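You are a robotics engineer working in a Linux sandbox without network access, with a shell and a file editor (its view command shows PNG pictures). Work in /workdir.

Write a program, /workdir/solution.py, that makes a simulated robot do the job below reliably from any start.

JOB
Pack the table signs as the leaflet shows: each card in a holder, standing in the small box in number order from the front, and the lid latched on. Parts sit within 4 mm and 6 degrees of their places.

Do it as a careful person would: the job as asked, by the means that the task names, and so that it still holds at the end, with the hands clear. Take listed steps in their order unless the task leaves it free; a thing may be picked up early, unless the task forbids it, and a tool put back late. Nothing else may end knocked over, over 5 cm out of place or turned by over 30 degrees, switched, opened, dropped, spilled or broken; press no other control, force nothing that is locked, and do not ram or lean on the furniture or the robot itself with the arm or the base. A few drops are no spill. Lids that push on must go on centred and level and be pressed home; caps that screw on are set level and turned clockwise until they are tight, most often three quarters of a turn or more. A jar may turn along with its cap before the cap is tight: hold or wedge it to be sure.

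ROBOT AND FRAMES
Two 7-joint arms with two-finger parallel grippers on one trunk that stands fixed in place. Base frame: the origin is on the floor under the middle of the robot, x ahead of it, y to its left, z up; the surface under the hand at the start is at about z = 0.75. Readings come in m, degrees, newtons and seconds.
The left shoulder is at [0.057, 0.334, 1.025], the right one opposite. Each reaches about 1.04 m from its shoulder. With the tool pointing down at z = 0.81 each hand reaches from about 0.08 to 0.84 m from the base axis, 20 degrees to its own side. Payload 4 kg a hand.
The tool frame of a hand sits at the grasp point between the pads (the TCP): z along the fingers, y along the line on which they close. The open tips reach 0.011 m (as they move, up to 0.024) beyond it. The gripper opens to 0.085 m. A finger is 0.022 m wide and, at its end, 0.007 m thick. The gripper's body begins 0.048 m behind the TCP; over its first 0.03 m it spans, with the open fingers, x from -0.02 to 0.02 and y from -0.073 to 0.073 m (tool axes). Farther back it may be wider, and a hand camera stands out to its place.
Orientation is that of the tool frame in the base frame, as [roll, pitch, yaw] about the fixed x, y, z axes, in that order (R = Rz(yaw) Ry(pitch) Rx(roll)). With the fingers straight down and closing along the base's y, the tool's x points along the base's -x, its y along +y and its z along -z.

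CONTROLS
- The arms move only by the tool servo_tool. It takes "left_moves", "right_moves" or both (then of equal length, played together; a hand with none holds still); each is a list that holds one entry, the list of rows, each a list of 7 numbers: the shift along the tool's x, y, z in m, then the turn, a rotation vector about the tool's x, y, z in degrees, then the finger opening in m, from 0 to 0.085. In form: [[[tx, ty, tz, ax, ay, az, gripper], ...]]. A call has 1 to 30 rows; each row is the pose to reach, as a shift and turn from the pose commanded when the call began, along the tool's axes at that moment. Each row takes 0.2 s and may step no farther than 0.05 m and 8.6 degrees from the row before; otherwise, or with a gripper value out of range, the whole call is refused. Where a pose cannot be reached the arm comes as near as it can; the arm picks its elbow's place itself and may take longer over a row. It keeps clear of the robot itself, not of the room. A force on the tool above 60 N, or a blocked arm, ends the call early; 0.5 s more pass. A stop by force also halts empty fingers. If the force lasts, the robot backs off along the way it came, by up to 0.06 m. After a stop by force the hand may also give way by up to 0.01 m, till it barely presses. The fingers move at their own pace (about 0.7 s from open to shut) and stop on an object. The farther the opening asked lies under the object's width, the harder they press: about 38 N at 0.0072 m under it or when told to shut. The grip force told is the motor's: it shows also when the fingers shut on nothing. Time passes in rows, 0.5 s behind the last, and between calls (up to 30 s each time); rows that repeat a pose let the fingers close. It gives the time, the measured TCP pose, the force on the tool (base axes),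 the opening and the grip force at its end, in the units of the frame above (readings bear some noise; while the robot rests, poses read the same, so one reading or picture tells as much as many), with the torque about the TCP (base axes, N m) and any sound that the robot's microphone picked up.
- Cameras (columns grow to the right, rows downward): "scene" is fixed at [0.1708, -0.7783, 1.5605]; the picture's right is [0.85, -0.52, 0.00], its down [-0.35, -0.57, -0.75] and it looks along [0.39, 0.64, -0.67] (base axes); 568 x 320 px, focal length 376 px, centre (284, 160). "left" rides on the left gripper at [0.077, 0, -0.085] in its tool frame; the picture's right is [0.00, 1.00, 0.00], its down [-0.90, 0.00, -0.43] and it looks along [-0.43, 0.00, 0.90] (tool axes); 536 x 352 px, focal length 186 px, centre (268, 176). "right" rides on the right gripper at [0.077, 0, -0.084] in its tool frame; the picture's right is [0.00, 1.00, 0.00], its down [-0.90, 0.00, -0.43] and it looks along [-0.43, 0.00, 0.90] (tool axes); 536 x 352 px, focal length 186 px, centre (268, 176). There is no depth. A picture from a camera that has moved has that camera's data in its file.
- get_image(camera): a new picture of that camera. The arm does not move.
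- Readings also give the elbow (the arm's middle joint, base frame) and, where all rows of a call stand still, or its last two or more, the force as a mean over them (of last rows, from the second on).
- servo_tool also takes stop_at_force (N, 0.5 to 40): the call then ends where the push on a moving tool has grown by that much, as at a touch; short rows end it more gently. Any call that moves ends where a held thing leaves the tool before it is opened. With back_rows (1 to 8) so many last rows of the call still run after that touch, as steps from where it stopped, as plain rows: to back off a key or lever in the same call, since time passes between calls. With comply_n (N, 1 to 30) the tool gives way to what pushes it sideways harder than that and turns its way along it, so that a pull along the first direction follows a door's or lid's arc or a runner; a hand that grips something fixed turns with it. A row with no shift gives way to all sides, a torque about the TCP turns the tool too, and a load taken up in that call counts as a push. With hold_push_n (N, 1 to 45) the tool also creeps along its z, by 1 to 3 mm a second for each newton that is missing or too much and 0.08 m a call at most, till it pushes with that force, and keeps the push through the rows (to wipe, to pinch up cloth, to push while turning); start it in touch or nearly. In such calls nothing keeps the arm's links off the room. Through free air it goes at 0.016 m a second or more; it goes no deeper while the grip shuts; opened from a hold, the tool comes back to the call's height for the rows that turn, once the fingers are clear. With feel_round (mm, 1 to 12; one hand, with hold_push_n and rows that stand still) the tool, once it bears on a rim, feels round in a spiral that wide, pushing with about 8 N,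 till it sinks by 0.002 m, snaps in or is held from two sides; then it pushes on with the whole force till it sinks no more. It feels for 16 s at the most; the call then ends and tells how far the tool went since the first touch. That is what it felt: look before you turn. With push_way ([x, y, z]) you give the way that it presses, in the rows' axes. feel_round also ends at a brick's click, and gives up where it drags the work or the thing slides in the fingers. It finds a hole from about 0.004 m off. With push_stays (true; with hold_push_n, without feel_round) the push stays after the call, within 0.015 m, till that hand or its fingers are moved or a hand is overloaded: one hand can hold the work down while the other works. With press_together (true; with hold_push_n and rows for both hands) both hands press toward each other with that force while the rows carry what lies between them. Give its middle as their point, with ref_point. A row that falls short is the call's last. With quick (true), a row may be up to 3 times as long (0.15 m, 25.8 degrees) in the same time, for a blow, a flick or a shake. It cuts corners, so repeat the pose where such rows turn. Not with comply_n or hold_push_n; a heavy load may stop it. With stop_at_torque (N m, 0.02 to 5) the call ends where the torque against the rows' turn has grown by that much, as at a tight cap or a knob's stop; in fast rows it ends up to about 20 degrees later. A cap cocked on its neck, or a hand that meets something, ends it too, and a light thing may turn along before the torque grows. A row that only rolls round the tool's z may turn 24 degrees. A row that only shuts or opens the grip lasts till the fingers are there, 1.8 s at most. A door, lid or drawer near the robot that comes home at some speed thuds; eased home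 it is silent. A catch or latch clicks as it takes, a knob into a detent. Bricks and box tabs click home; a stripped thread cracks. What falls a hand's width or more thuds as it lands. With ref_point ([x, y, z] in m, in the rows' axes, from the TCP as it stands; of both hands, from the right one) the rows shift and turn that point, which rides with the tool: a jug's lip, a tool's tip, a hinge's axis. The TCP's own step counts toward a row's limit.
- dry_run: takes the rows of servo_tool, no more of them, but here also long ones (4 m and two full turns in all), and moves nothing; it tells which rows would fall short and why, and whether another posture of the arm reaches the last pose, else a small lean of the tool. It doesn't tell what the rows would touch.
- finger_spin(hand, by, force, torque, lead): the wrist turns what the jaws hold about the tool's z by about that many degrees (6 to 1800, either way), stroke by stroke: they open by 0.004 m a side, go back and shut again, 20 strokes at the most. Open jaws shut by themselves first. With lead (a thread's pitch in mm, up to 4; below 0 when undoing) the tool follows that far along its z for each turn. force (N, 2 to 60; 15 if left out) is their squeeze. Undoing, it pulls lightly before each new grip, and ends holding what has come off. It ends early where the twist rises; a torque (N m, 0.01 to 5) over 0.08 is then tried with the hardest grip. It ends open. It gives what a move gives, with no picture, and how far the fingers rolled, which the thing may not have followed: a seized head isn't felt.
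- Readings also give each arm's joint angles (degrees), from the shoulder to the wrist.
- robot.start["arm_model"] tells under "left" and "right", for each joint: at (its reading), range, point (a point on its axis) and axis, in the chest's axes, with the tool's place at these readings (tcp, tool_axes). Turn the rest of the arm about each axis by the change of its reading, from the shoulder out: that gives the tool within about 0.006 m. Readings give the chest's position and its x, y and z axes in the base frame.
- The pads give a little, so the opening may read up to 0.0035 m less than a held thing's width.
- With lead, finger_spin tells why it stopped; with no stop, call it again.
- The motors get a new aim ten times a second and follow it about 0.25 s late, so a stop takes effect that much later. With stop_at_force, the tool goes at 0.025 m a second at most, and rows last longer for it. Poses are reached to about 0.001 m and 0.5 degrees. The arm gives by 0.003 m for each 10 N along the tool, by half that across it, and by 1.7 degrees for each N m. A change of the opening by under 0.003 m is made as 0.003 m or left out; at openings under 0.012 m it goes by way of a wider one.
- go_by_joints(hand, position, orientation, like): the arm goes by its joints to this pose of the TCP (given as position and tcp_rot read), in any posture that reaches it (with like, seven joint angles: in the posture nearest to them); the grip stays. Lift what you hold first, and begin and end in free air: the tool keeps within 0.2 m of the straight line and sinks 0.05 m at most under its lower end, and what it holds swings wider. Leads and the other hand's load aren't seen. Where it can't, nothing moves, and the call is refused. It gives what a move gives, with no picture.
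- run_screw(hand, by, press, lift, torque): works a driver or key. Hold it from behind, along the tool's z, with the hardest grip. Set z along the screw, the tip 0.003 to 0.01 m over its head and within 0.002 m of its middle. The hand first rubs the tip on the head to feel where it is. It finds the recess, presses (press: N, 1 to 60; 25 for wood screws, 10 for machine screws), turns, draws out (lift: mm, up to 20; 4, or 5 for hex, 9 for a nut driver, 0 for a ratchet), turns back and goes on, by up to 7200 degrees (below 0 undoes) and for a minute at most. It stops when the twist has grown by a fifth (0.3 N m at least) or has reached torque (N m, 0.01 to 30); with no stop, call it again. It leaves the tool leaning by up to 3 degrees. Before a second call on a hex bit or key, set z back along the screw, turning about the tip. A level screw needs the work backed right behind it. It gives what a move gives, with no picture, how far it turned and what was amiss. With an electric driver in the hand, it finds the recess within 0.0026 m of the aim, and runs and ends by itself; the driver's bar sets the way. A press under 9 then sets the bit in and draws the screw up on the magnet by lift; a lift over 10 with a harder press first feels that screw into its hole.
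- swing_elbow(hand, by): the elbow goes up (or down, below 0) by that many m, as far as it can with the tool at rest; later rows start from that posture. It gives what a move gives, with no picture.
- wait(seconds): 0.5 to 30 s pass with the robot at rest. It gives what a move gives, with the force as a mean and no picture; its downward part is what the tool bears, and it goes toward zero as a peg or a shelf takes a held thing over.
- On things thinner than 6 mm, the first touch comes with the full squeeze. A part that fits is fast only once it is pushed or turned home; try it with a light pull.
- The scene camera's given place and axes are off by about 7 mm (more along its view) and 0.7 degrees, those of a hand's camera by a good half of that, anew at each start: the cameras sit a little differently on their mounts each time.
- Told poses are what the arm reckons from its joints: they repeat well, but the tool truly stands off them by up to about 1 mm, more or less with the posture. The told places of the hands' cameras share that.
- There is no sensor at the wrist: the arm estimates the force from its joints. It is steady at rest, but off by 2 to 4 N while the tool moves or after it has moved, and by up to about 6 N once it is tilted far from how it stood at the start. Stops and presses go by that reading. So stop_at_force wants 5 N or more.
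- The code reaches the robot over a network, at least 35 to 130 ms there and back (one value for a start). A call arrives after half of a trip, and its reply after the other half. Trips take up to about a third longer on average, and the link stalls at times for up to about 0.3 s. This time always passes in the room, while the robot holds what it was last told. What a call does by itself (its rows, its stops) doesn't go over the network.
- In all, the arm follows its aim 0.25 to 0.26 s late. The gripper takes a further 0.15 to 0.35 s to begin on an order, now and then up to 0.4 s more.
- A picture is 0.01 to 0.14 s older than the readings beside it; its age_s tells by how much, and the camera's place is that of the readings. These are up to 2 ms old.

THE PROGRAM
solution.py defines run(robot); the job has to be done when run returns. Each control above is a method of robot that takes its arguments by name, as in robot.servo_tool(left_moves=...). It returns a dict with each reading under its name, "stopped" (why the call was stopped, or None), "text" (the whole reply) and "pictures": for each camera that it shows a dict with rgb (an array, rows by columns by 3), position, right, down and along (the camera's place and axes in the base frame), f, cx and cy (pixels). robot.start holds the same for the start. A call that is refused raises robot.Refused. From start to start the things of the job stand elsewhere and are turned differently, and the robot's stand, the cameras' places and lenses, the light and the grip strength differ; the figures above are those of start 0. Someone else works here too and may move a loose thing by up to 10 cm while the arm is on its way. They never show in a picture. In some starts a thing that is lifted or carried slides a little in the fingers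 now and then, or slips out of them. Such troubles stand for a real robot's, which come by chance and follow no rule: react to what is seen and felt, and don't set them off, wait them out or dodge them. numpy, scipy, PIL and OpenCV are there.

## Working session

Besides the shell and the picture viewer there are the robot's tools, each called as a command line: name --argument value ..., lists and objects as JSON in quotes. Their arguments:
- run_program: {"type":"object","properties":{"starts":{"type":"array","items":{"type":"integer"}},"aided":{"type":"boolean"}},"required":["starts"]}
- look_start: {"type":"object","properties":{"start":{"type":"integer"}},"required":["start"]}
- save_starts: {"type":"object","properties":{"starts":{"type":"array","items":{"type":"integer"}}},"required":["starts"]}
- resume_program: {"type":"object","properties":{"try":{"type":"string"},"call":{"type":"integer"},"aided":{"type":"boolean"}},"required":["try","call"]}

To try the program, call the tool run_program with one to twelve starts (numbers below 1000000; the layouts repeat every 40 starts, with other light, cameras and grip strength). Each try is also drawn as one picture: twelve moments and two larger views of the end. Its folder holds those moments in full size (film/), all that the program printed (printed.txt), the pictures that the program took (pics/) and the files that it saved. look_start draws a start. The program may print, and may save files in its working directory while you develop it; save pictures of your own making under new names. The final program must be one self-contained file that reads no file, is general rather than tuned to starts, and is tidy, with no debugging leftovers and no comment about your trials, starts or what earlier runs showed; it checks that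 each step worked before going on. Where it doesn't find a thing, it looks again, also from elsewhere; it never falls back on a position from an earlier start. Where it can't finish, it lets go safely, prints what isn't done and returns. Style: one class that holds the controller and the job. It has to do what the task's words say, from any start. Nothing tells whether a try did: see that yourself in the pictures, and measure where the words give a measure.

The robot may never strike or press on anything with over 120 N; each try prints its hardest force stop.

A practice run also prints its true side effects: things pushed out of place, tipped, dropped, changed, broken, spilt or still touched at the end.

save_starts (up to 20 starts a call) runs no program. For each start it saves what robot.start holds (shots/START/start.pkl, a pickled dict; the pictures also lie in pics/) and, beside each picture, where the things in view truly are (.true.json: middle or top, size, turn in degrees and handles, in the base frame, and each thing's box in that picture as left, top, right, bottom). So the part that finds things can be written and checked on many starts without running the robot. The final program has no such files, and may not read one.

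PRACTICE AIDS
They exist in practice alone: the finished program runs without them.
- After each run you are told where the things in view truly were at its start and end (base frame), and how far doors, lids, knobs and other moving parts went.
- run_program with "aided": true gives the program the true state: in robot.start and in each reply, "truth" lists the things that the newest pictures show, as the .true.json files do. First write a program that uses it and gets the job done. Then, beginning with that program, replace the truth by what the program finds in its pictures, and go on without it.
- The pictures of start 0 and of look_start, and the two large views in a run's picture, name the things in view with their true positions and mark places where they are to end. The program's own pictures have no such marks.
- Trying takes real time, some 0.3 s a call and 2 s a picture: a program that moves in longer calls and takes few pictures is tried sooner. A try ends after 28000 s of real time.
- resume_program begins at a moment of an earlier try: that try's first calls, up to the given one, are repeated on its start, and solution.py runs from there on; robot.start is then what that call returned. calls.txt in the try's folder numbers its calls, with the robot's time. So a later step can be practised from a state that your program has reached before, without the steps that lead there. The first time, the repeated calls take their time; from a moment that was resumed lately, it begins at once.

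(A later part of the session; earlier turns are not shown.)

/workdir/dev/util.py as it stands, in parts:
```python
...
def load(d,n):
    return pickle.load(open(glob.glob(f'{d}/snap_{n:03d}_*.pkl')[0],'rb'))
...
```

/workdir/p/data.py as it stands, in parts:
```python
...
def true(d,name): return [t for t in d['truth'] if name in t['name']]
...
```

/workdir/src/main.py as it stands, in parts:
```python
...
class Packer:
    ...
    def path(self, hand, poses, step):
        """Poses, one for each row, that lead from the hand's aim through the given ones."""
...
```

```bash
cd /workdir; sed -n 885,912p src/main.py; echo ...; sed -n 1008,1311p src/main.py
```

```text
    def bay_filled(self, colour):
        self.check_bays()
        return colour in self.slots

    # Cards

    def mouth(self, hand, colour):
        """The frame of a card whose foot is just at the mouth of its holder."""
        return facing(self.box @ self.slots[colour], yaw_of(self.box) - 90 * SIDE[hand]) @ shift(z=62)

    def reaches_mouth(self, hand, colour, grip):
        high = (grip @ (0, 0, TIP, 1))[2] > 38
        return high and reaches(hand, *(shift(z=z) @ self.mouth(hand, colour) @ grip for z in (-35, 50)))

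    def showing(self, hand):
        """Where a hand shows its card, and the pose from which the other hand looks at the card's face."""
        card = shift(np.clip(self.box[0, 3], 540, 640), self.box[1, 3] + 215, 865) @ turn("z", -15 * SIDE[hand])
        return card, card @ shift(0, -135 * SIDE[hand], 50) @ tool(90 * SIDE[hand], 58)

    def see_flat(self, hand, colour, guess):
        self.travel(hand, shift(*guess[:2, 3], 900) @ tool(-45 * SIDE[hand], 20))
        views = [self.look(hand)]
        fits = search(views, CARD_FLAT, shift(*guess[:2, 3], TABLE), (110, 110), 180, colour, count=12)
        flat, quality = best(refine(views, CARD_FLAT, fit, (3, 60, 0, 0, 0, 2), colour) for fit, _ in fits)
        require(quality > 0.5, f"the {colour} card is not where it was seen")
        return flat

    def rub(self, hand, opening, poses):
...
        self.grasp(taker, self.pose(taker) @ inv(pinch(48, 0, -48)), 1.6)
        self.move(taker, shift(20, 0, 110) @ around, shift(110, 0, 200) @ around, step=25)
        self.home(taker)

    def find_card(self, colour):
        """The best fit of a card that has fallen on or against something, at the rack or at the box."""
        views, fits = self.overview + self.inspect("right"), []
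        for middle, span, turns in ((self.lane() @ shift(0, 90, 11), (140, 210, 11), (180, 15, 45)),
                                    (self.box @ shift(z=50), (90, 110, 46), (180, 15, 90)),
                                    (self.box @ shift(z=25), (70, 70, 22), (180, 60, 90))):
            fits += search_askew(views, CARD_FACE, middle, span, turns, kind=colour)
        return refine(views, CARD_FACE, best(fits)[0], (25, 2, 2, 3, 3, 3), colour, samples=8000, rounds=20)

    def lay_down(self, hand):
        """Stands the held card in the lane so that it leans away from the table's edge, and lets it fall flat."""
        pose = self.lane() @ shift(-40) @ turn("y", 20) @ tool(-90 * SIDE[hand], 25)
        corners = pose @ self.held[hand] @ np.array(list(product((-70, 70), (0,), (0, 70), (1,)))).T
        pose = shift(*(pose[:2, 3] - corners[:2].mean(1)), TABLE - corners[2].min()) @ pose
        self.rise(hand, 1010)
        self.move(hand, shift(z=1010 - pose[2, 3]) @ pose, shift(z=30) @ pose)
        self.move(hand, shift(z=-40) @ self.aim[hand], step=5, stop_at_force=6)
        self.release(hand, 14, 40)

    def take_askew_card(self, colour, card):
        """Pinches a card by a raised edge; one that lies low and flat is drawn down onto the table."""
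        crowded = card[2, 2] < 0.94 and self.attempt % 2  # its top may rest against another card's
        grips = [(cost + crowded * grip[0] + flip / 6,
                  shift(z=35) @ turn("xz", (flip, end)) @ shift(z=-35) @ pinch(*grip))
                 for flip, end, (cost, *grip) in product((0, 180), (0, 180), CARD_GRIPS)]
        plans = (abs(card[2, 1]) < 0.8 or card[2, 3] > TABLE + 60) and self.plan_rescue(card, grips, 1.6)
        if not plans:
            return self.rake(card)
        hand, grip, _ = plans[0]
        self.rescue(card, plans[0], 1.6)
        self.held[hand] = self.held[hand] @ turn("z", 180 * (grip[0, 0] < 0))
        if grip[2, 2] > -0.4:
            self.lay_down(hand)

    def take_card(self, colour):
        flat, quality = best(search(self.overview, CARD_FLAT, shift(620, 100, TABLE), (330, 400), 180, colour))
        if quality > 0.45:
            self.cards.pop(colour, None)
            return self.take_flat_card(colour, flat)
        guess = self.cards.get(colour)
        if guess is None or self.attempt:
            card, quality = self.find_card(colour)
            if quality > 0.28 and (guess is None or quality > match(self.overview, CARD_FACE, guess, colour) + 0.2):
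                self.cards.pop(colour, None)
                return self.take_askew_card(colour, card)
        require(guess is not None, f"the {colour} card is not to be seen")
        self.park("right")
        direct = [pinch(47, lean, -0.75 * lean) for lean in (10, 20, 30, 40)]
        grips = [grip for grip in direct if self.reaches_mouth("left", colour, grip)]
        grips += [pinch(47, lean, lean - 70) for lean in (40, 30, 20, 10)]  # these leave room for the other hand
        grip = next((grip for grip in grips if reaches("left", guess @ grip, guess @ grip @ shift(z=-40))), None)
        require(grip is not None, f"the {colour} card is out of reach")
        self.travel("left", guess @ grip @ shift(z=-70))
        card = locate([self.look("left")], CARD_TOP, guess, 0.25, colour + " card", colour, (3, 3, 0, 0, 0, 1.5))
        require(apart(card, guess) < 22, f"the {colour} card has been moved")
        self.fingers("left", 14)
        self.move("left", card @ grip @ shift(z=-45))
        again, quality = refine([self.look("left")], CARD_TOP, card, (25, 6, 0, 0, 0, 3), colour)
        require(quality > 0.25 and apart(again, card) < 5, f"the {colour} card has been moved")
        self.approach("left", card @ grip)
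        self.grasp("left", card, 1.6)
        del self.cards[colour]
        self.carry("left", card @ shift(z=25), card @ shift(z=110), step=20)

    def measure_card(self, hand, colour):
        """The other hand looks at how the card sits in the fingers."""
        card, witness = self.showing(hand)
        self.travel(hand, card @ inv(self.held[hand]))
        self.travel(OTHER[hand], self.carried(hand) @ inv(card) @ witness)
        views, guess, pads = [self.look(OTHER[hand])], self.carried(hand), self.pose(hand) @ shift(z=14)
        card = inv(pads) @ guess
        slid, _ = refine(views, placed(CARD_FACE, card), pads, (18, 0, 18, 0, 45, 0), colour, samples=15000)
        seen, quality = refine(views, CARD_FACE, slid @ card, (4, 4, 4, 0, 3, 0), colour)
        require(quality > 0.45, f"the {colour} card is not to be seen in the hand")
        self.held[hand] = self.held[hand] @ nudges([offset(seen, guess) * (1, 0, 1, 0, 1, 0)])[0]

    def hand_over(self, giver):
        taker = OTHER[giver]
        self.park(taker)
        card = shift(np.clip(self.box[0, 3] - 40, 520, 640), self.box[1, 3] + 215, 865) @ turn("z", -90 * SIDE[giver])
        self.carry(giver, card)
        grip = card @ turn("z", 180) @ pinch(50, 44, -42)
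        self.travel(taker, grip @ shift(z=-60), opening=20)
        self.approach(taker, grip)
        self.grasp(taker, self.carried(giver) @ turn("z", 180), 1.6)
        self.origin[taker] = self.origin[giver]
        self.release(giver, 20, 32)
        self.park(giver)

    def insert_card(self, colour):
        if not self.held:
            self.take_card(colour)
        if not self.held:
            return
        for _ in range(3):
            hand = next(iter(self.held))
            self.measure_card(hand, colour)
            if self.reaches_mouth(hand, colour, inv(self.held[hand])):
                break
            self.hand_over(hand)
        else:
            raise RuntimeError(f"no hand reaches the holder for the {colour} card")
        self.park(OTHER[hand])
        self.carry(hand, *(shift(*self.box[:2, 1] * y, 50) @ self.mouth(hand, colour) for y in (180, 0)))
        self.find_box([self.look(hand)])
        self.carry(hand, shift(z=44) @ self.mouth(hand, colour), shift(z=14) @ self.mouth(hand, colour), step=15)
        self.find_box([self.look(hand)])
        mouth = self.mouth(hand, colour)
        self.carry(hand, shift(z=10) @ mouth, shift(z=-36) @ mouth, step=4, stop_at_force=6)
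        if offset(self.carried(hand), mouth)[2] < -25:
            self.release(hand, 14, 50)
        else:
            print(f"The {colour} card met the edge of its holder.")
            self.carry(hand, shift(z=50) @ mouth, step=15)

    def card_seated(self, colour):
        views = self.inspect(min(SIDE, key=lambda hand: apart(self.aim[hand], self.box)))
        self.find_box(views)
        seat = self.box @ self.slots[colour] @ shift(z=4)
        card, quality = refine(views, CARD_TOP, seat, (6, 4, 20, 0, 8, 2), colour)
        return quality > 0.35 and offset(card, seat)[2] < 6

    # Lid and latches

    def beside(self, hand, y, z):
        """The shut fingers on their side of the box, pointing in and down, with their tips at y and z."""
        return self.box @ shift(0, y * SIDE[hand], z) @ tool(-90 * SIDE[hand], 50) @ shift(-11, 0, -TIP)

    @staticmethod
    def under_latch(angle, radius):
        """Where fingertips (y, z) carry a latch that stands open by angle."""
        angle = np.radians(angle + 8.3)
        return 102.1 + radius * np.sin(angle), 69.5 + radius * np.cos(angle)

    def see_latch(self, hand):
        self.travel(hand, self.beside(hand, 185, 115), opening=0)
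        view = self.look(hand)
        box = locate([view], SHUT_BOX if self.covered else BOX, self.box, 0.3, "box", fine=(3, 3, 0, 0, 0, 1.5))
        require(apart(box, self.box) < 10, "the box has been moved")
        self.latches[hand] = latch_angle(view, self.box, hand)
        return self.latches[hand]

    def latch_raised(self, hand):
        self.find_box(self.inspect(hand))
        return 36 < self.see_latch(hand) < 100

    def set_latch(self, hand):
        """Brings a latch to where it is clear of the lid and can be pushed shut."""
        if self.latches[hand] >= 100:
            return self.raise_latch(hand)
        inside, outside = (self.box @ shift(0, y * SIDE[hand], 98) @ tool(-90 * SIDE[hand]) @ shift(z=-TIP)
                           for y in (70, 118))
        self.travel(hand, shift(z=25) @ inside, opening=0)
        self.approach(hand, inside, outside, step=5)

    def raise_latch(self, hand):
        """Swings a hanging latch up on the fingertips."""
        start = self.beside(hand, *self.under_latch(158, 28))
        self.move(hand, shift(z=-12) @ start @ shift(z=-45), shift(z=-12) @ start, step=12, stop_at_force=12)
        require(apart(self.aim[hand], start) < 22, f"something is in the way of the {hand} hand")
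        arc = [self.beside(hand, *self.under_latch(angle, np.interp(angle, (110, 145), (29.5, 28))))
               for angle in range(158, 70, -4)]
        free = shift(z=-4) @ arc[-1] @ shift(z=-12)
        self.play({hand: [shift(z=-8) @ start, shift(z=-4) @ start, *arc, free]}, pressing=True)
        self.move(hand, self.beside(hand, 185, 115), step=12)

    def lid_seat(self):
        return self.box @ SEAT

    def find_lid(self):
        """The lid, flat on the table or else askew on or against the box."""
        fits = search(self.overview, LID, shift(600, -380, TABLE), (250, 300), 90)
        if best(fits)[1] < 0.6:
            views = self.overview + self.inspect("right")
            fits += search_askew(views, LID, self.box @ shift(0, -30, 70), (70, 100, 30), (25, 25, 90))
            fits += search_askew(views, LID, self.box @ shift(0, -170), (110, 70, 3), (45, 45, 90))
        lid, quality = best(fits)
        require(quality > 0.4, "the lid is not to be seen")
        return lid

    def take_lid(self):
        guess = facing(self.find_lid(), 30)
        over = shift(z=45) @ self.lid_seat()
        lean = next((lean for lean in (0, 8, 16) if reaches("right", over @ pinch(11, lean))), 24)
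        grip = pinch(11 + lean / 6, lean)
        self.travel("right", guess @ shift(z=110) @ grip)
        lid = locate([self.look("right")], LID, guess, 0.5, "lid")
        require(apart(lid, guess) < 15, "the lid has been moved")
        self.fingers("right", 40)
        self.approach("right", lid @ shift(z=45) @ grip, lid @ grip, step=15)
        self.grasp("right", lid, 15.6)
        aside = shift(-30, -25) @ lid
        self.carry("right", shift(z=12) @ lid, shift(z=25) @ aside, shift(z=135) @ aside, step=20)
        self.carry("right", shift(*aside[:2, 3], TABLE + 135) @ turn("z", yaw_of(self.lid_seat())))

    def put_lid_on(self):
        self.park("left")
        if not self.held:
            self.take_lid()
        self.carry("right", shift(z=45) @ self.lid_seat())
        view, guess = self.look("right"), self.carried("right")
        self.find_box([view])
        lid, quality = refine([view], LID, guess, (12, 2, 12, 0, 8, 1), samples=4000)
        require(quality > 0.45, "the lid is not to be seen in the hand")
        slid = offset(lid, guess) * (1, 0, 1, 0, 1, 0)
        self.held["right"] = self.held["right"] @ nudges([slid * (np.abs(slid) > (5, 0, 2, 0, 2, 0))])[0]
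        self.carry("right", shift(z=35) @ self.lid_seat())
        self.seat("right", self.lid_seat())
        self.release("right", 40, 45)

    def lid_seated(self):
        """A lid that lies level at the height of its seat is in it, and so shows where the box stands."""
        views = self.inspect("right")
        rough, _ = refine(views, LID, level(self.lid_seat(), TABLE + 83), (25, 25, 0, 0, 0, 8), samples=4000)
        lid, quality = refine(views, LID, rough, (6, 6, 16, 6, 6, 2), samples=5000)
        self.covered = (min(quality, match(views, HANDLE, lid)) > 0.44
                        and abs(lid[2, 3] - TABLE - 82) < 5 and lid[2, 2] > np.cos(np.radians(3)))
        if self.covered:
            self.box = level(lid @ inv(SEAT), TABLE)
        return self.covered

    def latches_shut(self):
        require(self.lid_seated(), "the lid does not sit on the box")
        return max(self.see_latch(hand) for hand in ("right", "left")) < (26 if self.clicks >= 2 else 10)

    def shut_latches(self):
        """Swings both latches over the lid in one stroke and presses them home; the hands balance each other."""
        def both(points):
            return self.play({hand: [self.beside(hand, *point) for point in points] for hand in SIDE}, pressing=True)

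        for hand in SIDE:
            if self.latches[hand] >= 100:
                self.raise_latch(hand)
        rest = {hand: self.force(hand) for hand in SIDE}
        self.clicks = 0
        under = [(170, 90), (155, 72), (140, 60), (130, 54), (130, 54)]
        swing = [self.under_latch(angle, 29.5) for angle in range(105, 40, -10)] + [(121, 89), (116, 92.5)]
        strokes = [under + swing + [(y, 94) for y in range(113, 102, -2)]]
        strokes += [[(y + 2, 94), (y, 94)] for y in range(99, 74, -4)]
        for stroke in strokes:
            if not both(stroke) or self.clicks >= 2 or max(norm(self.force(hand) - rest[hand]) for hand in SIDE) > 46:
                break
        self.play({hand: [shift(*self.box[:2, 1] * SIDE[hand] * back) @ self.aim[hand] for back in range(4, 49, 4)]
                   for hand in SIDE}, pressing=True)

    # The job

    def persist(self, done, act, *what):
        """Acts until the check passes; a new attempt begins with a new look over the table."""
        lost = not self.overview
        for self.attempt in range(ATTEMPTS):
            try:
                if lost:
                    self.survey()
                if self.held or not done(*what):
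                    act(*what)
                    lost = not self.held
                    if self.held or not done(*what):
                        continue
                self.headroom = 0
                return True
            except (RuntimeError, self.robot.Refused) as trouble:
                print(f"Trouble: {trouble}.")
                lost = True
        return False

    def undone(self, steps):
        """Takes the steps in their order, up to the first that fails, and tells what is missing then."""
        return next((missing for missing, *step in steps if not self.persist(*step)), None)

    def filling(self):
        for colour in ("blue", "red", "yellow", "green"):
            yield f"the holder for the {colour} card is not in its bay", self.bay_filled, self.fill_bay, colour
        for colour in BAYS:
            yield f"the {colour} card is not in its holder", self.card_seated, self.insert_card, colour

    def closing(self):
        for hand in SIDE:
            yield f"the {hand} latch is not raised", self.latch_raised, self.set_latch, hand
        yield "the lid is not on", self.lid_seated, self.put_lid_on
        yield "the lid is not latched", self.latches_shut, self.shut_latches

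    def run(self):
        for hand in SIDE:
            self.home(hand)
        missing = self.undone(self.filling())
        if not missing:
            missing = self.undone(self.closing())
            if missing and not self.covered:
                missing = self.undone(self.closing())
        print(f"Not done: {missing}, nor what comes after that." if missing else "The signs are packed and latched in.")
        for finish, hand in [(self.put_back, hand) for hand in self.held] + [(self.park, hand) for hand in SIDE]:
            try:
                finish(hand)
            except (RuntimeError, self.robot.Refused) as trouble:
                print(f"Trouble: {trouble}.")


def run(robot):
    Packer(robot).run()
```

```bash
cd /workdir; ls runs 2>/dev/null | tail -5; ls | head -50; d=$(ls -d */090_start142 2>/dev/null || ls -d 090_start142); echo $d; cat $d/printed.txt | head -30; grep -n "measure_card\|hand_over" $d/log.txt | head -40
```

```text
090_start150
090_start151
091_start147
092_start147
093_start147
dev
ed.py
lay.py
lay2.py
mk.sh
mont.py
p
pics
rot.py
rs.py
runs
shots
sn.py
solution.py
src
start0
up.py
v
runs/090_start142
  (call 8, picture 0)
Trouble: no hand reaches the holder for the blue card.
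  (call 239, picture 54)
Trouble: no hand reaches the holder for the blue card.
  (call 285, picture 61)
Trouble: no hand reaches the holder for the blue card.
  (call 331, picture 68)
Trouble: no hand reaches the holder for the blue card.
  (call 377, picture 75)
Trouble: no hand reaches the holder for the blue card.
  (call 423, picture 82)
Trouble: no hand reaches the holder for the blue card.
  (call 469, picture 89)
Trouble: no hand reaches the holder for the blue card.
  (call 515, picture 96)
Trouble: no hand reaches the holder for the blue card.
  (call 561, picture 103)
Trouble: no hand reaches the holder for the blue card.
  (call 607, picture 110)
Trouble: no hand reaches the holder for the blue card.
Not done: the blue card is not in its holder, nor what comes after that.
  high touch put_back 17.3 call 655
  MISS park left [ 2.1 -1.4 -1.9 -0.1 -0.4  0.1] [ 440.  490. 1010.   -0.  -10.  -30.] [-80.  36. -83.  98.  33.  71.  22.] call 660
t 1501.2 calls 660 pictures 117
62: 29 measure_card  ?         red    q 0.78 step [ 0.7 -0.   1.2  0.  -0.1 -0. ] err [-14.6  -0.    4.8] yaw -0.2 tilt 0
63: 29 measure_card  CARD_FACE red    q 0.78 step [-0.5 -0.9  0.5 -0.  -0.   0. ] err [-0.5 -1.  -1. ] yaw -0.2 tilt 0
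73: 36 measure_card  ?         yellow q 0.77 step [ 0.2  0.   1.3 -0.  -0.3  0. ] err [-15.1   0.3  -2.1] yaw -0.2 tilt 0
74: 36 measure_card  CARD_FACE yellow q 0.77 step [ 0.  -0.2  0.1 -0.  -0.   0. ] err [ 0.9 -0.4 -0.7] yaw 0.0 tilt 0
76: 37 measure_card  ?         yellow q 0.79 step [-0.8 -0.   1.7  0.  -0.1 -0. ] err [-21.6   2.3 -12.7] yaw -0.3 tilt 0
77: 37 measure_card  CARD_FACE yellow q 0.85 step [-0.2  1.4  1.   0.  -0.1 -0. ] err [-0.4 -0.9 -1.4] yaw 0.1 tilt 0
87: 44 measure_card  ?         green  q 0.84 step [ 1.4 -0.   2.1 -0.  -0.1 -0. ] err [-15.1  -0.   -2.1] yaw -0.5 tilt 0
88: 44 measure_card  CARD_FACE green  q 0.84 step [ 0.   0.5 -0.3  0.  -0.1 -0. ] err [ 0.9  0.5 -1. ] yaw -0.2 tilt 0
90: 45 measure_card  ?         green  q 0.77 step [ 0.2 -0.   1.2  0.   0.1  0. ] err [-22.8   0.9 -13.2] yaw -0.3 tilt 0
91: 45 measure_card  CARD_FACE green  q 0.86 step [-0.8  3.3  2.7  0.  -0.  -0. ] err [-0.9  2.5  0.1] yaw -0.0 tilt 0
101: 52 measure_card  ?         blue   q 0.80 step [ 1.4  0.   1.6  0.  -0.1 -0. ] err [-15.3   0.2  -3. ] yaw 0.2 tilt 0
102: 52 measure_card  CARD_FACE blue   q 0.83 step [ 0.1  1.  -0.8 -0.  -0.2  0. ] err [ 0.6  0.7 -1.1] yaw 0.1 tilt 0
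104: 53 measure_card  ?         blue   q 0.78 step [ 0.4 -0.   0.4  0.  -0.1 -0. ] err [-20.6   1.6 -13. ] yaw -0.0 tilt 0
105: 53 measure_card  CARD_FACE blue   q 0.84 step [-0.6  3.5  2.   0.  -0.  -0. ] err [-0.2  1.9 -0.2] yaw 0.1 tilt 0
107: 54 measure_card  ?         blue   q 0.80 step [-0.8  0.   0.8  0.  -0.1  0. ] err [-20.1  -0.8 -13.8] yaw -0.5 tilt 0
108: 54 measure_card  CARD_FACE blue   q 0.82 step [ 0.4  1.4 -1.1 -0.  -0.3  0. ] err [ 0.4  2.4 -1.5] yaw 0.1 tilt 0
112: 59 measure_card  ?         blue   q 0.82 step [ 1.   0.  -0.1 -0.  -0.2  0. ] err [-20.2   1.7 -12.9] yaw 0.3 tilt 0
113: 59 measure_card  CARD_FACE blue   q 0.86 step [-0.1  1.6  1.  -0.  -0.   0. ] err [-0.2 -0.1 -1.1] yaw 0.1 tilt 0
115: 60 measure_card  ?         blue   q 0.79 step [ 0.1  0.   1.2  0.  -0.4 -0. ] err [-19.4  -0.3 -13. ] yaw -0.7 tilt 0
116: 60 measure_card  CARD_FACE blue   q 0.81 step [ 0.3  1.2 -1.   0.  -0.2 -0. ] err [ 1.5  1.6 -1.9] yaw -0.1 tilt 0
118: 61 measure_card  ?         blue   q 0.80 step [ 1.   0.   0.3 -0.   0.1  0. ] err [-20.8   1.9 -13.3] yaw 0.4 tilt 0
119: 61 measure_card  CARD_FACE blue   q 0.84 step [-0.9  2.2  1.5  0.   0.4 -0. ] err [-0.6  0.4 -0.6] yaw 0.3 tilt 0
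123: 66 measure_card  ?         blue   q 0.80 step [ 0.1 -0.  -0.1  0.  -0.3  0. ] err [-19.3   0.4 -14.5] yaw -0.0 tilt 0
124: 66 measure_card  CARD_FACE blue   q 0.82 step [ 0.4  1.2 -0.9  0.  -0.2 -0. ] err [ 0.6  0.8 -1.3] yaw -0.0 tilt 0
126: 67 measure_card  ?         blue   q 0.81 step [-0.4 -0.   0.9 -0.   0.2 -0. ] err [-22.6   1.6 -13.1] yaw -0.5 tilt 0
127: 67 measure_card  CARD_FACE blue   q 0.85 step [-0.5  2.3  1.3  0.   0.   0. ] err [-0.3  0.8 -1. ] yaw 0.1 tilt 0
129: 68 measure_card  ?         blue   q 0.79 step [-1.1 -0.   0.1  0.  -0.3  0. ] err [-22.   -0.2 -14.4] yaw -0.0 tilt 0
130: 68 measure_card  CARD_FACE blue   q 0.79 step [ 0.1  0.6 -0.5  0.  -0.   0. ] err [-0.6  0.7 -1.7] yaw -0.1 tilt 0
134: 73 measure_card  ?         blue   q 0.80 step [ 0.6  0.  -0.3 -0.  -0.5 -0. ] err [-20.9   1.1 -13. ] yaw -0.3 tilt 0
135: 73 measure_card  CARD_FACE blue   q 0.85 step [-0.3  2.1  1.4 -0.  -0.2  0. ] err [ 0.2  1.1 -0.3] yaw -0.0 tilt 0
137: 74 measure_card  ?         blue   q 0.82 step [-0.9 -0.   0.4 -0.   0.2 -0. ] err [-22.    0.2 -15.1] yaw 0.6 tilt 0
138: 74 measure_card  CARD_FACE blue   q 0.82 step [-0.1 -0.3  0.2  0.   0.  -0. ] err [-0.2 -0.7 -1.1] yaw 0.1 tilt 0
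140: 75 measure_card  ?         blue   q 0.75 step [-0.9 -0.   1.1 -0.   0.3  0. ] err [-21.1   2.2 -13.8] yaw -0.6 tilt 0
141: 75 measure_card  CARD_FACE blue   q 0.86 step [-0.6  3.4  2.5  0.   0.3 -0. ] err [0.1 1.3 0.4] yaw -0.1 tilt 0
145: 80 measure_card  ?         blue   q 0.80 step [-1.4  0.   0.3 -0.  -0.1 -0. ] err [-21.2  -0.2 -15.4] yaw 0.1 tilt 0
146: 80 measure_card  CARD_FACE blue   q 0.80 step [-0.3 -0.4  0.2  0.   0.   0. ] err [-0.7 -0.1 -0.2] yaw -0.1 tilt 0
148: 81 measure_card  ?         blue   q 0.81 step [-1.2  0.   0.4  0.  -0.3  0. ] err [-22.1   1.2 -14.1] yaw -0.1 tilt 0
149: 81 measure_card  CARD_FACE blue   q 0.85 step [-0.1  2.   1.4  0.  -0.4  0. ] err [-0.5  0.8 -0.5] yaw 0.2 tilt 0
151: 82 measure_card  ?         blue   q 0.79 step [-1.1  0.   0.4 -0.   0.   0. ] err [-19.9  -0.8 -14.1] yaw 0.3 tilt 0
152: 82 measure_card  CARD_FACE blue   q 0.79 step [ 0.3  1.3 -1.3  0.   0.1  0. ] err [ 0.5  2.1 -2. ] yaw 0.1 tilt 0
```

```bash
cd /workdir; cat src/dev.py; cat p/h.py; cat rs.py
```

```text
# ---- development only
import pickle, sys
np.set_printoptions(precision=1, suppress=True, linewidth=170)
LOG = open("log.txt", "w", buffering=1)
JOINTS = open("joints.txt", "w", buffering=1)
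def caller(skip=("look", "note", "play", "move", "carry", "travel", "fingers", "<listcomp>", "<genexpr>", "locate", "inspect", "find_box", "refine", "logged", "settle", "missed", "both", "rise", "check_bays", "path")):
    f = sys._getframe(2)
    while f.f_code.co_name in skip: f = f.f_back
    return f.f_code.co_name
def as_frame(t): return shift(t["centre"][0] * 1000, t["centre"][1] * 1000, t["foot_top_z"][0] * 1000) @ turn("z", t["yaw"])
plain_refine = refine
def logged(views, model, pose, spread, kind="pale", **kw):
    fit, q = plain_refine(views, model, pose, spread, kind, **kw)
    if sys._getframe(1).f_code.co_name in ("search", "calibrate", "search_askew", "<listcomp>", "<genexpr>") or tuple(spread[:2]) == (25, 25): return fit, q
    name = next((k for k, v in globals().items() if v is model and k.isupper()), "?")
    key = {"BOX": "small clear", "LID": "lid with", "HOLDER": "holder", "HOLDER_SIDE": "holder", "HOLDER_OUTLINE": "holder", "SHUT_BOX": "small clear"}.get(name, kind + " table")
    if name == "HOLDER" and q < 0.15: return fit, q
    ts = [t for t in getattr(views[-1], "truth", None) or [] if key in t["name"]]
    s = f"{getattr(views[-1], 'number', 0):3d} {caller():13s} {name:9s} {kind:6s} q {q:.2f} step {offset(fit, pose)}"
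    if ts:
        mid = fit @ shift(z={"BOX": 47, "SHUT_BOX": 47, "LID": 19, "HOLDER": 31, "HOLDER_SIDE": 31, "HOLDER_OUTLINE": 31}.get(name, 35))
        t = min(ts, key=lambda t: norm(np.multiply(t["centre"], 1000) - mid[:3, 3]))
        s += f" err {mid[:3, :3].T @ (mid[:3, 3] - np.multiply(t['centre'], 1000))} yaw {(yaw_of(fit) - t['yaw'] + 45) % 90 - 45:.1f} tilt {t['tilt']}"
    print(s, file=LOG)
    return fit, q
refine = logged
plain_latch = latch_angle
def latch_angle(view, box, hand):
    a = plain_latch(view, box, hand)
    print(f"{view.number:3d} latch {hand} {a} true", [t.get("now") for t in view.truth or [] if hand + " latch" in t["name"]], file=LOG)
    return a
class Dev(Packer):
    def __init__(self, robot):
        self.count = self.calls = 0
        if "RESUME" in globals():
            global calibrate
            calibrate = lambda hand: np.array(RESUME["mount"][hand])
            robot.start["pictures"] = {h: {"rgb": h} for h in SIDE}
            super().__init__(robot)
            self.calls = RESUME["call"]
            self.box = np.array(RESUME["box"])
            self.slots = {k: np.array(v) for k, v in RESUME["slots"].items()}; self.origin = {h: shift(560, 60, TABLE) for h in SIDE}
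            self.cards = {k: np.array(v) for k, v in RESUME["cards"].items()}
            self.held = {k: np.array(v) for k, v in RESUME["held"].items() if 0.6 < self.gap(k) < 17}
            self.opening = {h: 0 if h in self.held else min(OPEN, max(0, self.gap(h))) for h in SIDE}
            return
        super().__init__(robot)
        for hand in SIDE: cv2.imwrite(f"v_000_{hand}.png", robot.start["pictures"][hand]["rgb"][..., ::-1])
    def note(self, reply):
        self.calls += 1
        print(self.calls, caller(), *[np.round(reply[h + "_joint angles"]).astype(int) for h in SIDE if h + "_joint angles" in reply], file=JOINTS)
        heard = [l for l in reply["text"].split("\n") if l.startswith("heard")]
        if heard or reply.get("stopped"): print(f"    call {self.calls} t {reply['time_s']} {caller()} {heard} {(reply.get('stopped') or '')[:85]}", file=LOG)
        if caller() == "shut_latches" and "left_force" in reply and norm(reply["left_force"]) > 5: print("    push", self.calls, *[np.r_[(inv(self.box) @ np.r_[reply[h + "_force"], 0])[:3], (inv(self.box) @ shift(*np.multiply(reply[h + "_position"], 1000)) @ turn("xyz", reply[h + "_tcp_rot"]) @ (11, 0, TIP, 1))[1:3]] for h in SIDE], file=LOG)
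        if any("thud" in l for l in heard): print("  thud", caller(), "call", self.calls)
        return super().note(reply)
    def settle(self, hand, goal, stopped, pressing):
        try: super().settle(hand, goal, stopped, pressing)
        finally: self.missed(hand, goal, stopped, pressing)
    def missed(self, hand, goal, stopped, pressing):
        miss = offset(self.pose(hand), goal)
        if not (stopped or pressing) and caller() != "rub" and norm(miss[:3]) > 3: print("  MISS", caller(), hand, miss, attitude(goal), np.round(self.state[hand + "_joint angles"]), "call", self.calls)
    def set_down(self, hand, place):
        height = super().set_down(hand, place)
        print("    set down", offset(self.pose(hand) @ self.held[hand], place), file=LOG)
        if height > 7: print("  high touch", caller(), round(height, 1), "call", self.calls)
        return height
    def look(self, hand):
        view = super().look(hand)
        self.count += 1
        tag = caller()
        view.truth, view.number = self.state.get("truth"), self.count
        cv2.imwrite(f"v_{self.count:03d}_{tag}.png", view.rgb[..., ::-1].astype(np.uint8))
        pickle.dump(dict(hand=hand, tag=tag, call=self.calls, truth=view.truth, mount=self.mount[hand], box=self.box, slots=dict(self.slots), poses={h: self.pose(h) for h in SIDE}, gaps={h: self.gap(h) for h in SIDE}, held=dict(self.held)), open(f"v_{self.count:03d}_{tag}.pkl", "wb"))
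        return view
    def survey(self):
        print(f"SURVEY call {self.calls} t {self.state['time_s']} picture {self.count + 1}", file=LOG)
        if self.calls > 5: print(f"  (call {self.calls}, picture {self.count})")
        super().survey()
    def rescue(self, thing, plan, *a, **k):
        print("  rescue", (inv(self.box) @ thing @ (0, 0, 31, 1))[:3], Rotation.from_matrix(thing[:3, :3]).as_euler("xyz", degrees=True), plan[0], attitude(plan[2]), "call", self.calls, "picture", self.count)
        super().rescue(thing, plan, *a, **k)
    def find_card(self, colour):
        card, q = super().find_card(colour)
        rel = lambda p: (inv(self.box) @ p)[:3].round().astype(int).tolist()
        ts = [t for v in self.overview + self.inspect("right") for t in v.truth or [] if colour + " table" in t["name"]]
        print(f"  askew {q:.2f}", rel(card @ (0, 0, 35, 1)), round(np.degrees(np.arccos(card[2, 2]))), "true", [(rel(np.r_[np.multiply(t["centre"], 1000), 1]), t["tilt"]) for t in ts[-1:]], "call", self.calls, "picture", self.count)
        return card, q
    def fingers(self, hand, opening):
        super().fingers(hand, opening)
        if opening == 0: print("    shut", hand, round(self.gap(hand), 1), "call", self.calls, file=LOG)
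    def see_flat(self, hand, colour, guess):
        flat = super().see_flat(hand, colour, guess)
        print("  flat", hand, flat[:2, 3], round(yaw_of(flat)), "call", self.calls, "picture", self.count, file=LOG)
        return flat
    def plan_edge(self, flat):
        hand, goal = super().plan_edge(flat)
        print("  edge", self.edge[0, 3].round(), "lane", self.lane()[:2, 3], hand, goal[:2, 3], round(yaw_of(goal)), file=LOG)
        return hand, goal
def run(robot):
    d = globals().get('X', Dev)(robot)
    try: d.run()
    except KeyboardInterrupt: pass
    print("t", d.state["time_s"], "calls", d.calls, "pictures", d.count)
import sys,glob,pickle,os
sys.path.insert(0,'/workdir/src')
import data
from data import plane,grid,tile,as_frame,true,true_box
from main import *
import main
np.set_printoptions(precision=1,suppress=True,linewidth=170)
def files(tag,runs): return sorted(glob.glob(f'/workdir/runs/{runs}*/v_*_{tag}.pkl'))
def V(f):
    if not f.endswith('pkl'):
        r,n=f.split(':'); f=glob.glob(f'/workdir/runs/{r}/v_{int(n):03d}_*.pkl')[0]
    d=pickle.load(open(f,'rb')); rgb=cv2.imread(f[:-3]+'png')[...,::-1].copy()
    if 'mount' not in d: d['mount']=data.cal(os.path.dirname(f),d['hand'])
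    h=d['hand']; v=view_of(rgb,d['poses'][h]@d['mount'],finger_mask(d['mount'],d['gaps'][h],rgb.shape[:2]))
    d['rgb']=rgb; d['cam']=v.camera; d['name']='/'.join(f.split('/')[-2:])[:-4]; v.d=d; return v
def pairs(tag,runs):
    fs=files(tag,runs); out=[]; k=0
    while k<len(fs)-1:
        a,b=fs[k],fs[k+1]
        if os.path.dirname(a)==os.path.dirname(b) and int(os.path.basename(b)[2:5])==int(os.path.basename(a)[2:5])+1: out.append((a,b)); k+=2
        else: k+=1
    return out
def truths(vs,name):
    out=[]
    for v in vs:
        for t in v.d['truth']:
            if name in t['name'] and t not in out: out.append(t)
    return out
def draw(view,model,pose,im=None,s=2,kind='pale'):
    if im is None: im=cv2.resize(view.d['rgb'][...,::-1],None,fx=s,fy=s,interpolation=cv2.INTER_CUBIC)
    r,w=responses(view,model,pose[None],kind,0.8)
    q=((model[:,0]@pose.T)[:,:3]-view.camera[:3,3])@view.camera[:3,:3]; uv=CENTRE+FOCAL*q[:,:2]/q[:,2:]
    for (u,v),a,b in zip(uv,r[0],w[0]):
        if b>0.3: cv2.circle(im,(int(((u+.5)*s-.5)*8),int(((v+.5)*s-.5)*8)),8,(0,255,0) if a>0.4 else (0,255,255) if a>0 else (0,0,255),-1,shift=3)
    return im
"""rs.py RUN CALL [ONLY colours]: writes src/r.py with what the program knew at that call."""
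import sys, glob, pickle
sys.path.insert(0, 'src')
from main import shift, turn, BAYS
run, call = sys.argv[1], int(sys.argv[2])
ds = [pickle.load(open(f, 'rb')) for f in sorted(glob.glob(f'runs/{run}/v_*.pkl'))]
mount = {d['hand']: d['mount'].round(6).tolist() for d in ds}
past = [d for d in ds if d['call'] <= call] or ds[:1]
d = past[-1]
last = {t['name'].split()[0]: t for e in past for t in e['truth'] or [] if 'table card' in t['name']}
cards = {k: shift(t['centre'][0] * 1000, t['centre'][1] * 1000, 756) @ turn('z', t['yaw']) for k, t in last.items() if t['tilt'] < 9 and abs(t['centre'][2] - .791) < .0015 and abs(t['yaw']) < 45}
L = lambda m: {k: v.round(6).tolist() for k, v in m.items()}
open('src/r.py', 'w').write(f"\nRESUME = dict(call={call}, mount={mount}, box={None if d['box'] is None else d['box'].round(6).tolist()}, slots={L(d['slots'])}, held={L(d['held'])}, cards={L(cards)})\nONLY = {tuple(sys.argv[3:])}\n")
print(d['tag'], d['call'], list(d['slots']), list(d['held']), list(cards))
```

```bash
cd /workdir/p; cat > b1.py <<'EOF'
from h import *
rows={}
for d in sorted(glob.glob('/workdir/runs/*_start*')):
    fs=sorted(glob.glob(d+'/v_*.pkl'))
    if len(fs)<20: continue
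    ps=[]
    for f in fs[::2]:
        e=pickle.load(open(f,'rb'))
        for t in e.get('truth') or []:
            if 'small clear' in t['name'] and 'latch' not in t['name']: ps.append((t['centre'][0]*1000,t['centre'][1]*1000,t['yaw']))
    if not ps: continue
    ps=np.array(ps); s=int(d.split('start')[1])
    rows.setdefault(s%40,[]).append((os.path.basename(d),ps[0],np.abs(ps[:,:2]-ps[0,:2]).max()))
for k in sorted(rows):
    seen={}
    for n,p,m in rows[k]: seen[n.split('start')[1]]=(p,max(m,seen.get(n.split('start')[1],(0,0))[1]))
    print(k,' | '.join(f"{s}: {p[0]:.0f},{p[1]:.0f},{p[2]:.0f} m{m:.0f}" for s,(p,m) in seen.items()))
EOF
python b1.py; cd ..; sed -n 748,760p src/main.py; sed -n 849,884p src/main.py
```

```text
0 40: 541,-86,-88 m4 | 0: 541,-86,-88 m1 | 120: 541,-86,-88 m1
1 81: 675,-170,-94 m4 | 1: 675,-170,-94 m3 | 121: 675,-170,-94 m3
2 42: 561,-97,-107 m1 | 82: 561,-97,-107 m18 | 2: 561,-97,-107 m96 | 122: 561,-97,-107 m4
3 43: 607,-134,-92 m2 | 83: 607,-134,-92 m2 | 3: 607,-134,-92 m300 | 123: 607,-134,-92 m1
4 44: 528,-191,-93 m3 | 84: 528,-191,-93 m1 | 4: 528,-190,-93 m68 | 124: 528,-191,-93 m3
5 45: 559,-38,-91 m96 | 85: 559,-38,-91 m2 | 5: 559,-38,-91 m71 | 125: 559,-38,-91 m5
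6 46: 572,-183,-90 m2 | 86: 572,-183,-90 m0 | 6: 572,-183,-90 m96 | 126: 572,-183,-90 m2
7 47: 609,-194,-81 m1 | 87: 609,-194,-81 m5 | 7: 609,-194,-81 m0 | 127: 609,-194,-81 m1
8 48: 546,-188,-102 m6 | 88: 546,-188,-102 m3 | 8: 546,-188,-102 m0 | 128: 546,-188,-102 m4
9 49: 571,-218,-82 m2 | 89: 571,-218,-82 m24 | 9: 571,-218,-82 m59 | 129: 571,-218,-82 m1
10 50: 637,-207,-96 m2 | 90: 637,-207,-96 m1 | 10: 637,-207,-96 m0 | 130: 637,-207,-96 m1
11 51: 671,-100,-82 m1 | 91: 671,-100,-82 m2 | 11: 671,-100,-82 m0 | 131: 671,-100,-82 m114
12 52: 601,-80,-88 m3 | 12: 601,-80,-88 m0 | 132: 601,-80,-88 m3
13 53: 638,-224,-98 m5 | 13: 638,-224,-98 m1 | 133: 638,-224,-98 m1
14 54: 681,-114,-87 m1 | 94: 681,-114,-87 m1 | 14: 681,-114,-87 m0 | 134: 681,-114,-87 m3
15 55: 643,-90,-95 m1 | 15: 643,-90,-95 m0 | 135: 643,-90,-95 m1
16 16: 682,-271,-93 m2 | 136: 682,-271,-93 m2
17 17: 573,-167,-75 m0 | 137: 573,-167,-75 m1
18 18: 609,-97,-105 m0 | 138: 609,-97,-105 m52
19 59: 698,-28,-90 m0 | 139: 698,-28,-90 m4
20 100: 668,-177,-89 m3 | 20: 668,-178,-89 m0 | 140: 668,-178,-89 m3
21 101: 660,-203,-97 m2 | 21: 660,-203,-97 m0 | 141: 660,-203,-97 m4
22 22: 699,-247,-91 m20 | 102: 699,-247,-91 m4 | 142: 699,-247,-91 m0
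23 103: 568,-44,-89 m3 | 23: 568,-44,-89 m0 | 143: 568,-44,-89 m4
24 104: 662,-168,-88 m2 | 24: 662,-167,-88 m1 | 144: 662,-167,-88 m1
25 105: 599,-182,-78 m4 | 25: 599,-182,-78 m16 | 145: 599,-182,-78 m2
26 106: 595,-185,-94 m2 | 146: 595,-185,-94 m5
27 107: 583,-199,-89 m1 | 147: 583,-199,-89 m10
28 108: 621,-169,-97 m2 | 148: 621,-169,-97 m6
29 109: 525,-91,-90 m4 | 149: 525,-91,-90 m2
30 110: 595,-229,-88 m11 | 150: 595,-229,-88 m1
31 71: 577,-130,-87 m0 | 111: 577,-130,-87 m2 | 151: 577,-130,-87 m2
    def bay(self, colour):
        return self.box @ shift(BAYS[colour], 0, 4) @ turn("z", 90)

    def bay_entry(self, colour):
        """How a holder is held in its bay: in the outer bays it leans inward, so the hand clears the rim."""
        lean = -10 * np.sign(BAYS[colour]) * (abs(BAYS[colour]) > 41)
        return self.bay(colour) @ shift(z=18 * np.sin(np.radians(abs(lean)))) @ turn("x", lean)

    def reaches_bay(self, hand, colour, grip):
        entry = self.bay_entry(colour) @ grip
        return hand == "right" and grip[2, 2] < -0.9 and reaches(hand, entry, shift(z=100) @ entry)

    @staticmethod
    def enter_bay(self, hand, colour):
        """Lowers the held holder into its bay; False if this grip won't do for that."""
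        grip = inv(self.held[hand])
        if not self.reaches_bay(hand, colour, grip):
            return False
        self.travel(hand, shift(z=120) @ self.bay_entry(colour) @ grip)
        view = self.look(hand)
        self.find_box([view])
        _, in_place = refine([view], HOLDER, self.carried(hand), (1.5, 0.5, 1.5, 0, 1, 0))
        if in_place < 0.33 or not self.reaches_bay(hand, colour, grip):
            return False
        entry = self.bay_entry(colour)
        self.carry(hand, shift(z=115) @ entry)
        return self.seat(hand, entry)

    def fill_bay(self, colour):
        if not self.held and self.missing():
            self.survey()
        if not self.held:
            self.take_holder(colour)
        for hand in list(self.held):
            self.park(OTHER[hand])
            if self.enter_bay(hand, colour):
                self.release(hand, 16, 25)
            else:
                self.put_aside(hand)

    def check_bays(self):
        views = self.inspect("right")
        self.find_box(views)
        for colour in BAYS:
            holder, quality = refine(views, HOLDER, self.bay(colour), (4, 4, 0, 0, 0, 2.5))
            if quality > 0.27:
                along = offset(holder, self.bay(colour))[0]
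                self.slots[colour] = inv(self.box) @ holder @ shift(-along if abs(along) > 2.8 else 0)
```

```bash
cd /workdir; python - <<'EOF'
import json,glob
for s in range(32,40):
    for f in glob.glob(f'shots/{s}/pics/*scene*.true.json'):
        d=json.load(open(f))
        ts=d if isinstance(d,list) else d.get('things',d)
        print(s,[(t['name'][:10],[round(x*1000) for x in t['centre'][:2]],t['yaw']) for t in ts if 'small clear' in t['name'] and 'latch' not in t['name'] or 'red table' in t['name'] or 'lid with' in t['name']])
EOF
grep -n "blue" runs/*start102/log.txt | tail -8; ls -d runs/*start102 runs/*start22
```

```text
32 [('small clea', [555, -37], -86.0), ('lid with t', [578, -308], 173.0), ('red table ', [548, 372], -21.0)]
33 [('small clea', [611, -219], -93.0), ('lid with t', [612, -531], -156.0), ('red table ', [673, 229], -12.0)]
34 [('small clea', [544, -94], -88.0), ('lid with t', [512, -381], -13.0), ('red table ', [516, 333], 9.0)]
35 [('small clea', [588, -179], -92.0), ('lid with t', [556, -438], 104.0), ('red table ', [664, 274], -14.0)]
36 [('small clea', [615, -119], -92.0), ('lid with t', [614, -414], -71.0), ('red table ', [591, 280], -21.0)]
37 [('small clea', [565, -124], -87.0), ('lid with t', [565, -387], 92.0), ('red table ', [700, 333], 12.0)]
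38 [('small clea', [510, -161], -86.0), ('lid with t', [510, -432], -178.0), ('red table ', [613, 282], -11.0)]
39 [('small clea', [552, -149], -76.0), ('lid with t', [548, -449], -84.0), ('red table ', [616, 278], 1.0)]
84: 68 see_flat      CARD_FLAT blue   q 0.93 step [-0.  0.  0.  0.  0. -0.] err [-0.1 -1.1 34. ] yaw -0.3 tilt 90
86: 69 see_flat      CARD_FLAT blue   q 0.59 step [ 0. -0.  0.  0.  0.  0.] err [-7.6  1.3 34. ] yaw -0.5 tilt 90
88: 70 see_flat      CARD_FLAT blue   q 0.98 step [-0. -0.  0.  0.  0. -0.] err [-1.5 -0.7 34. ] yaw -0.4 tilt 90
90: 71 see_flat      CARD_FLAT blue   q 0.94 step [-0.  0.  0.  0.  0.  0.] err [-1.3 -0.9 34. ] yaw -0.3 tilt 90
92: 72 see_flat      CARD_FLAT blue   q 0.95 step [ 0.  33.8  0.   0.   0.   0. ] err [-1.6 -1.2 34. ] yaw -0.2 tilt 90
93: 73 measure_card  CARD_FACE blue   q 0.88 step [ 1.7  1.8 -4.2  0.  -1.6  0. ] err [-1.1  3.1 -1.7] yaw 0.0 tilt 2
97: 78 measure_card  CARD_FACE blue   q 0.85 step [-2.3  0.3  1.3  0.  -0.2 -0. ] err [-1.2  1.1 -1.5] yaw -0.1 tilt 0
101: 82 card_seated   CARD_TOP  blue   q 0.65 step [-0.2  0.6  0.4 -0.  -0.7 -0. ] err [ 0.1  0.7 -0.3] yaw 0.1 tilt 0
runs/024_start22
runs/025_start22
runs/046_start102
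runs/067_start22
```

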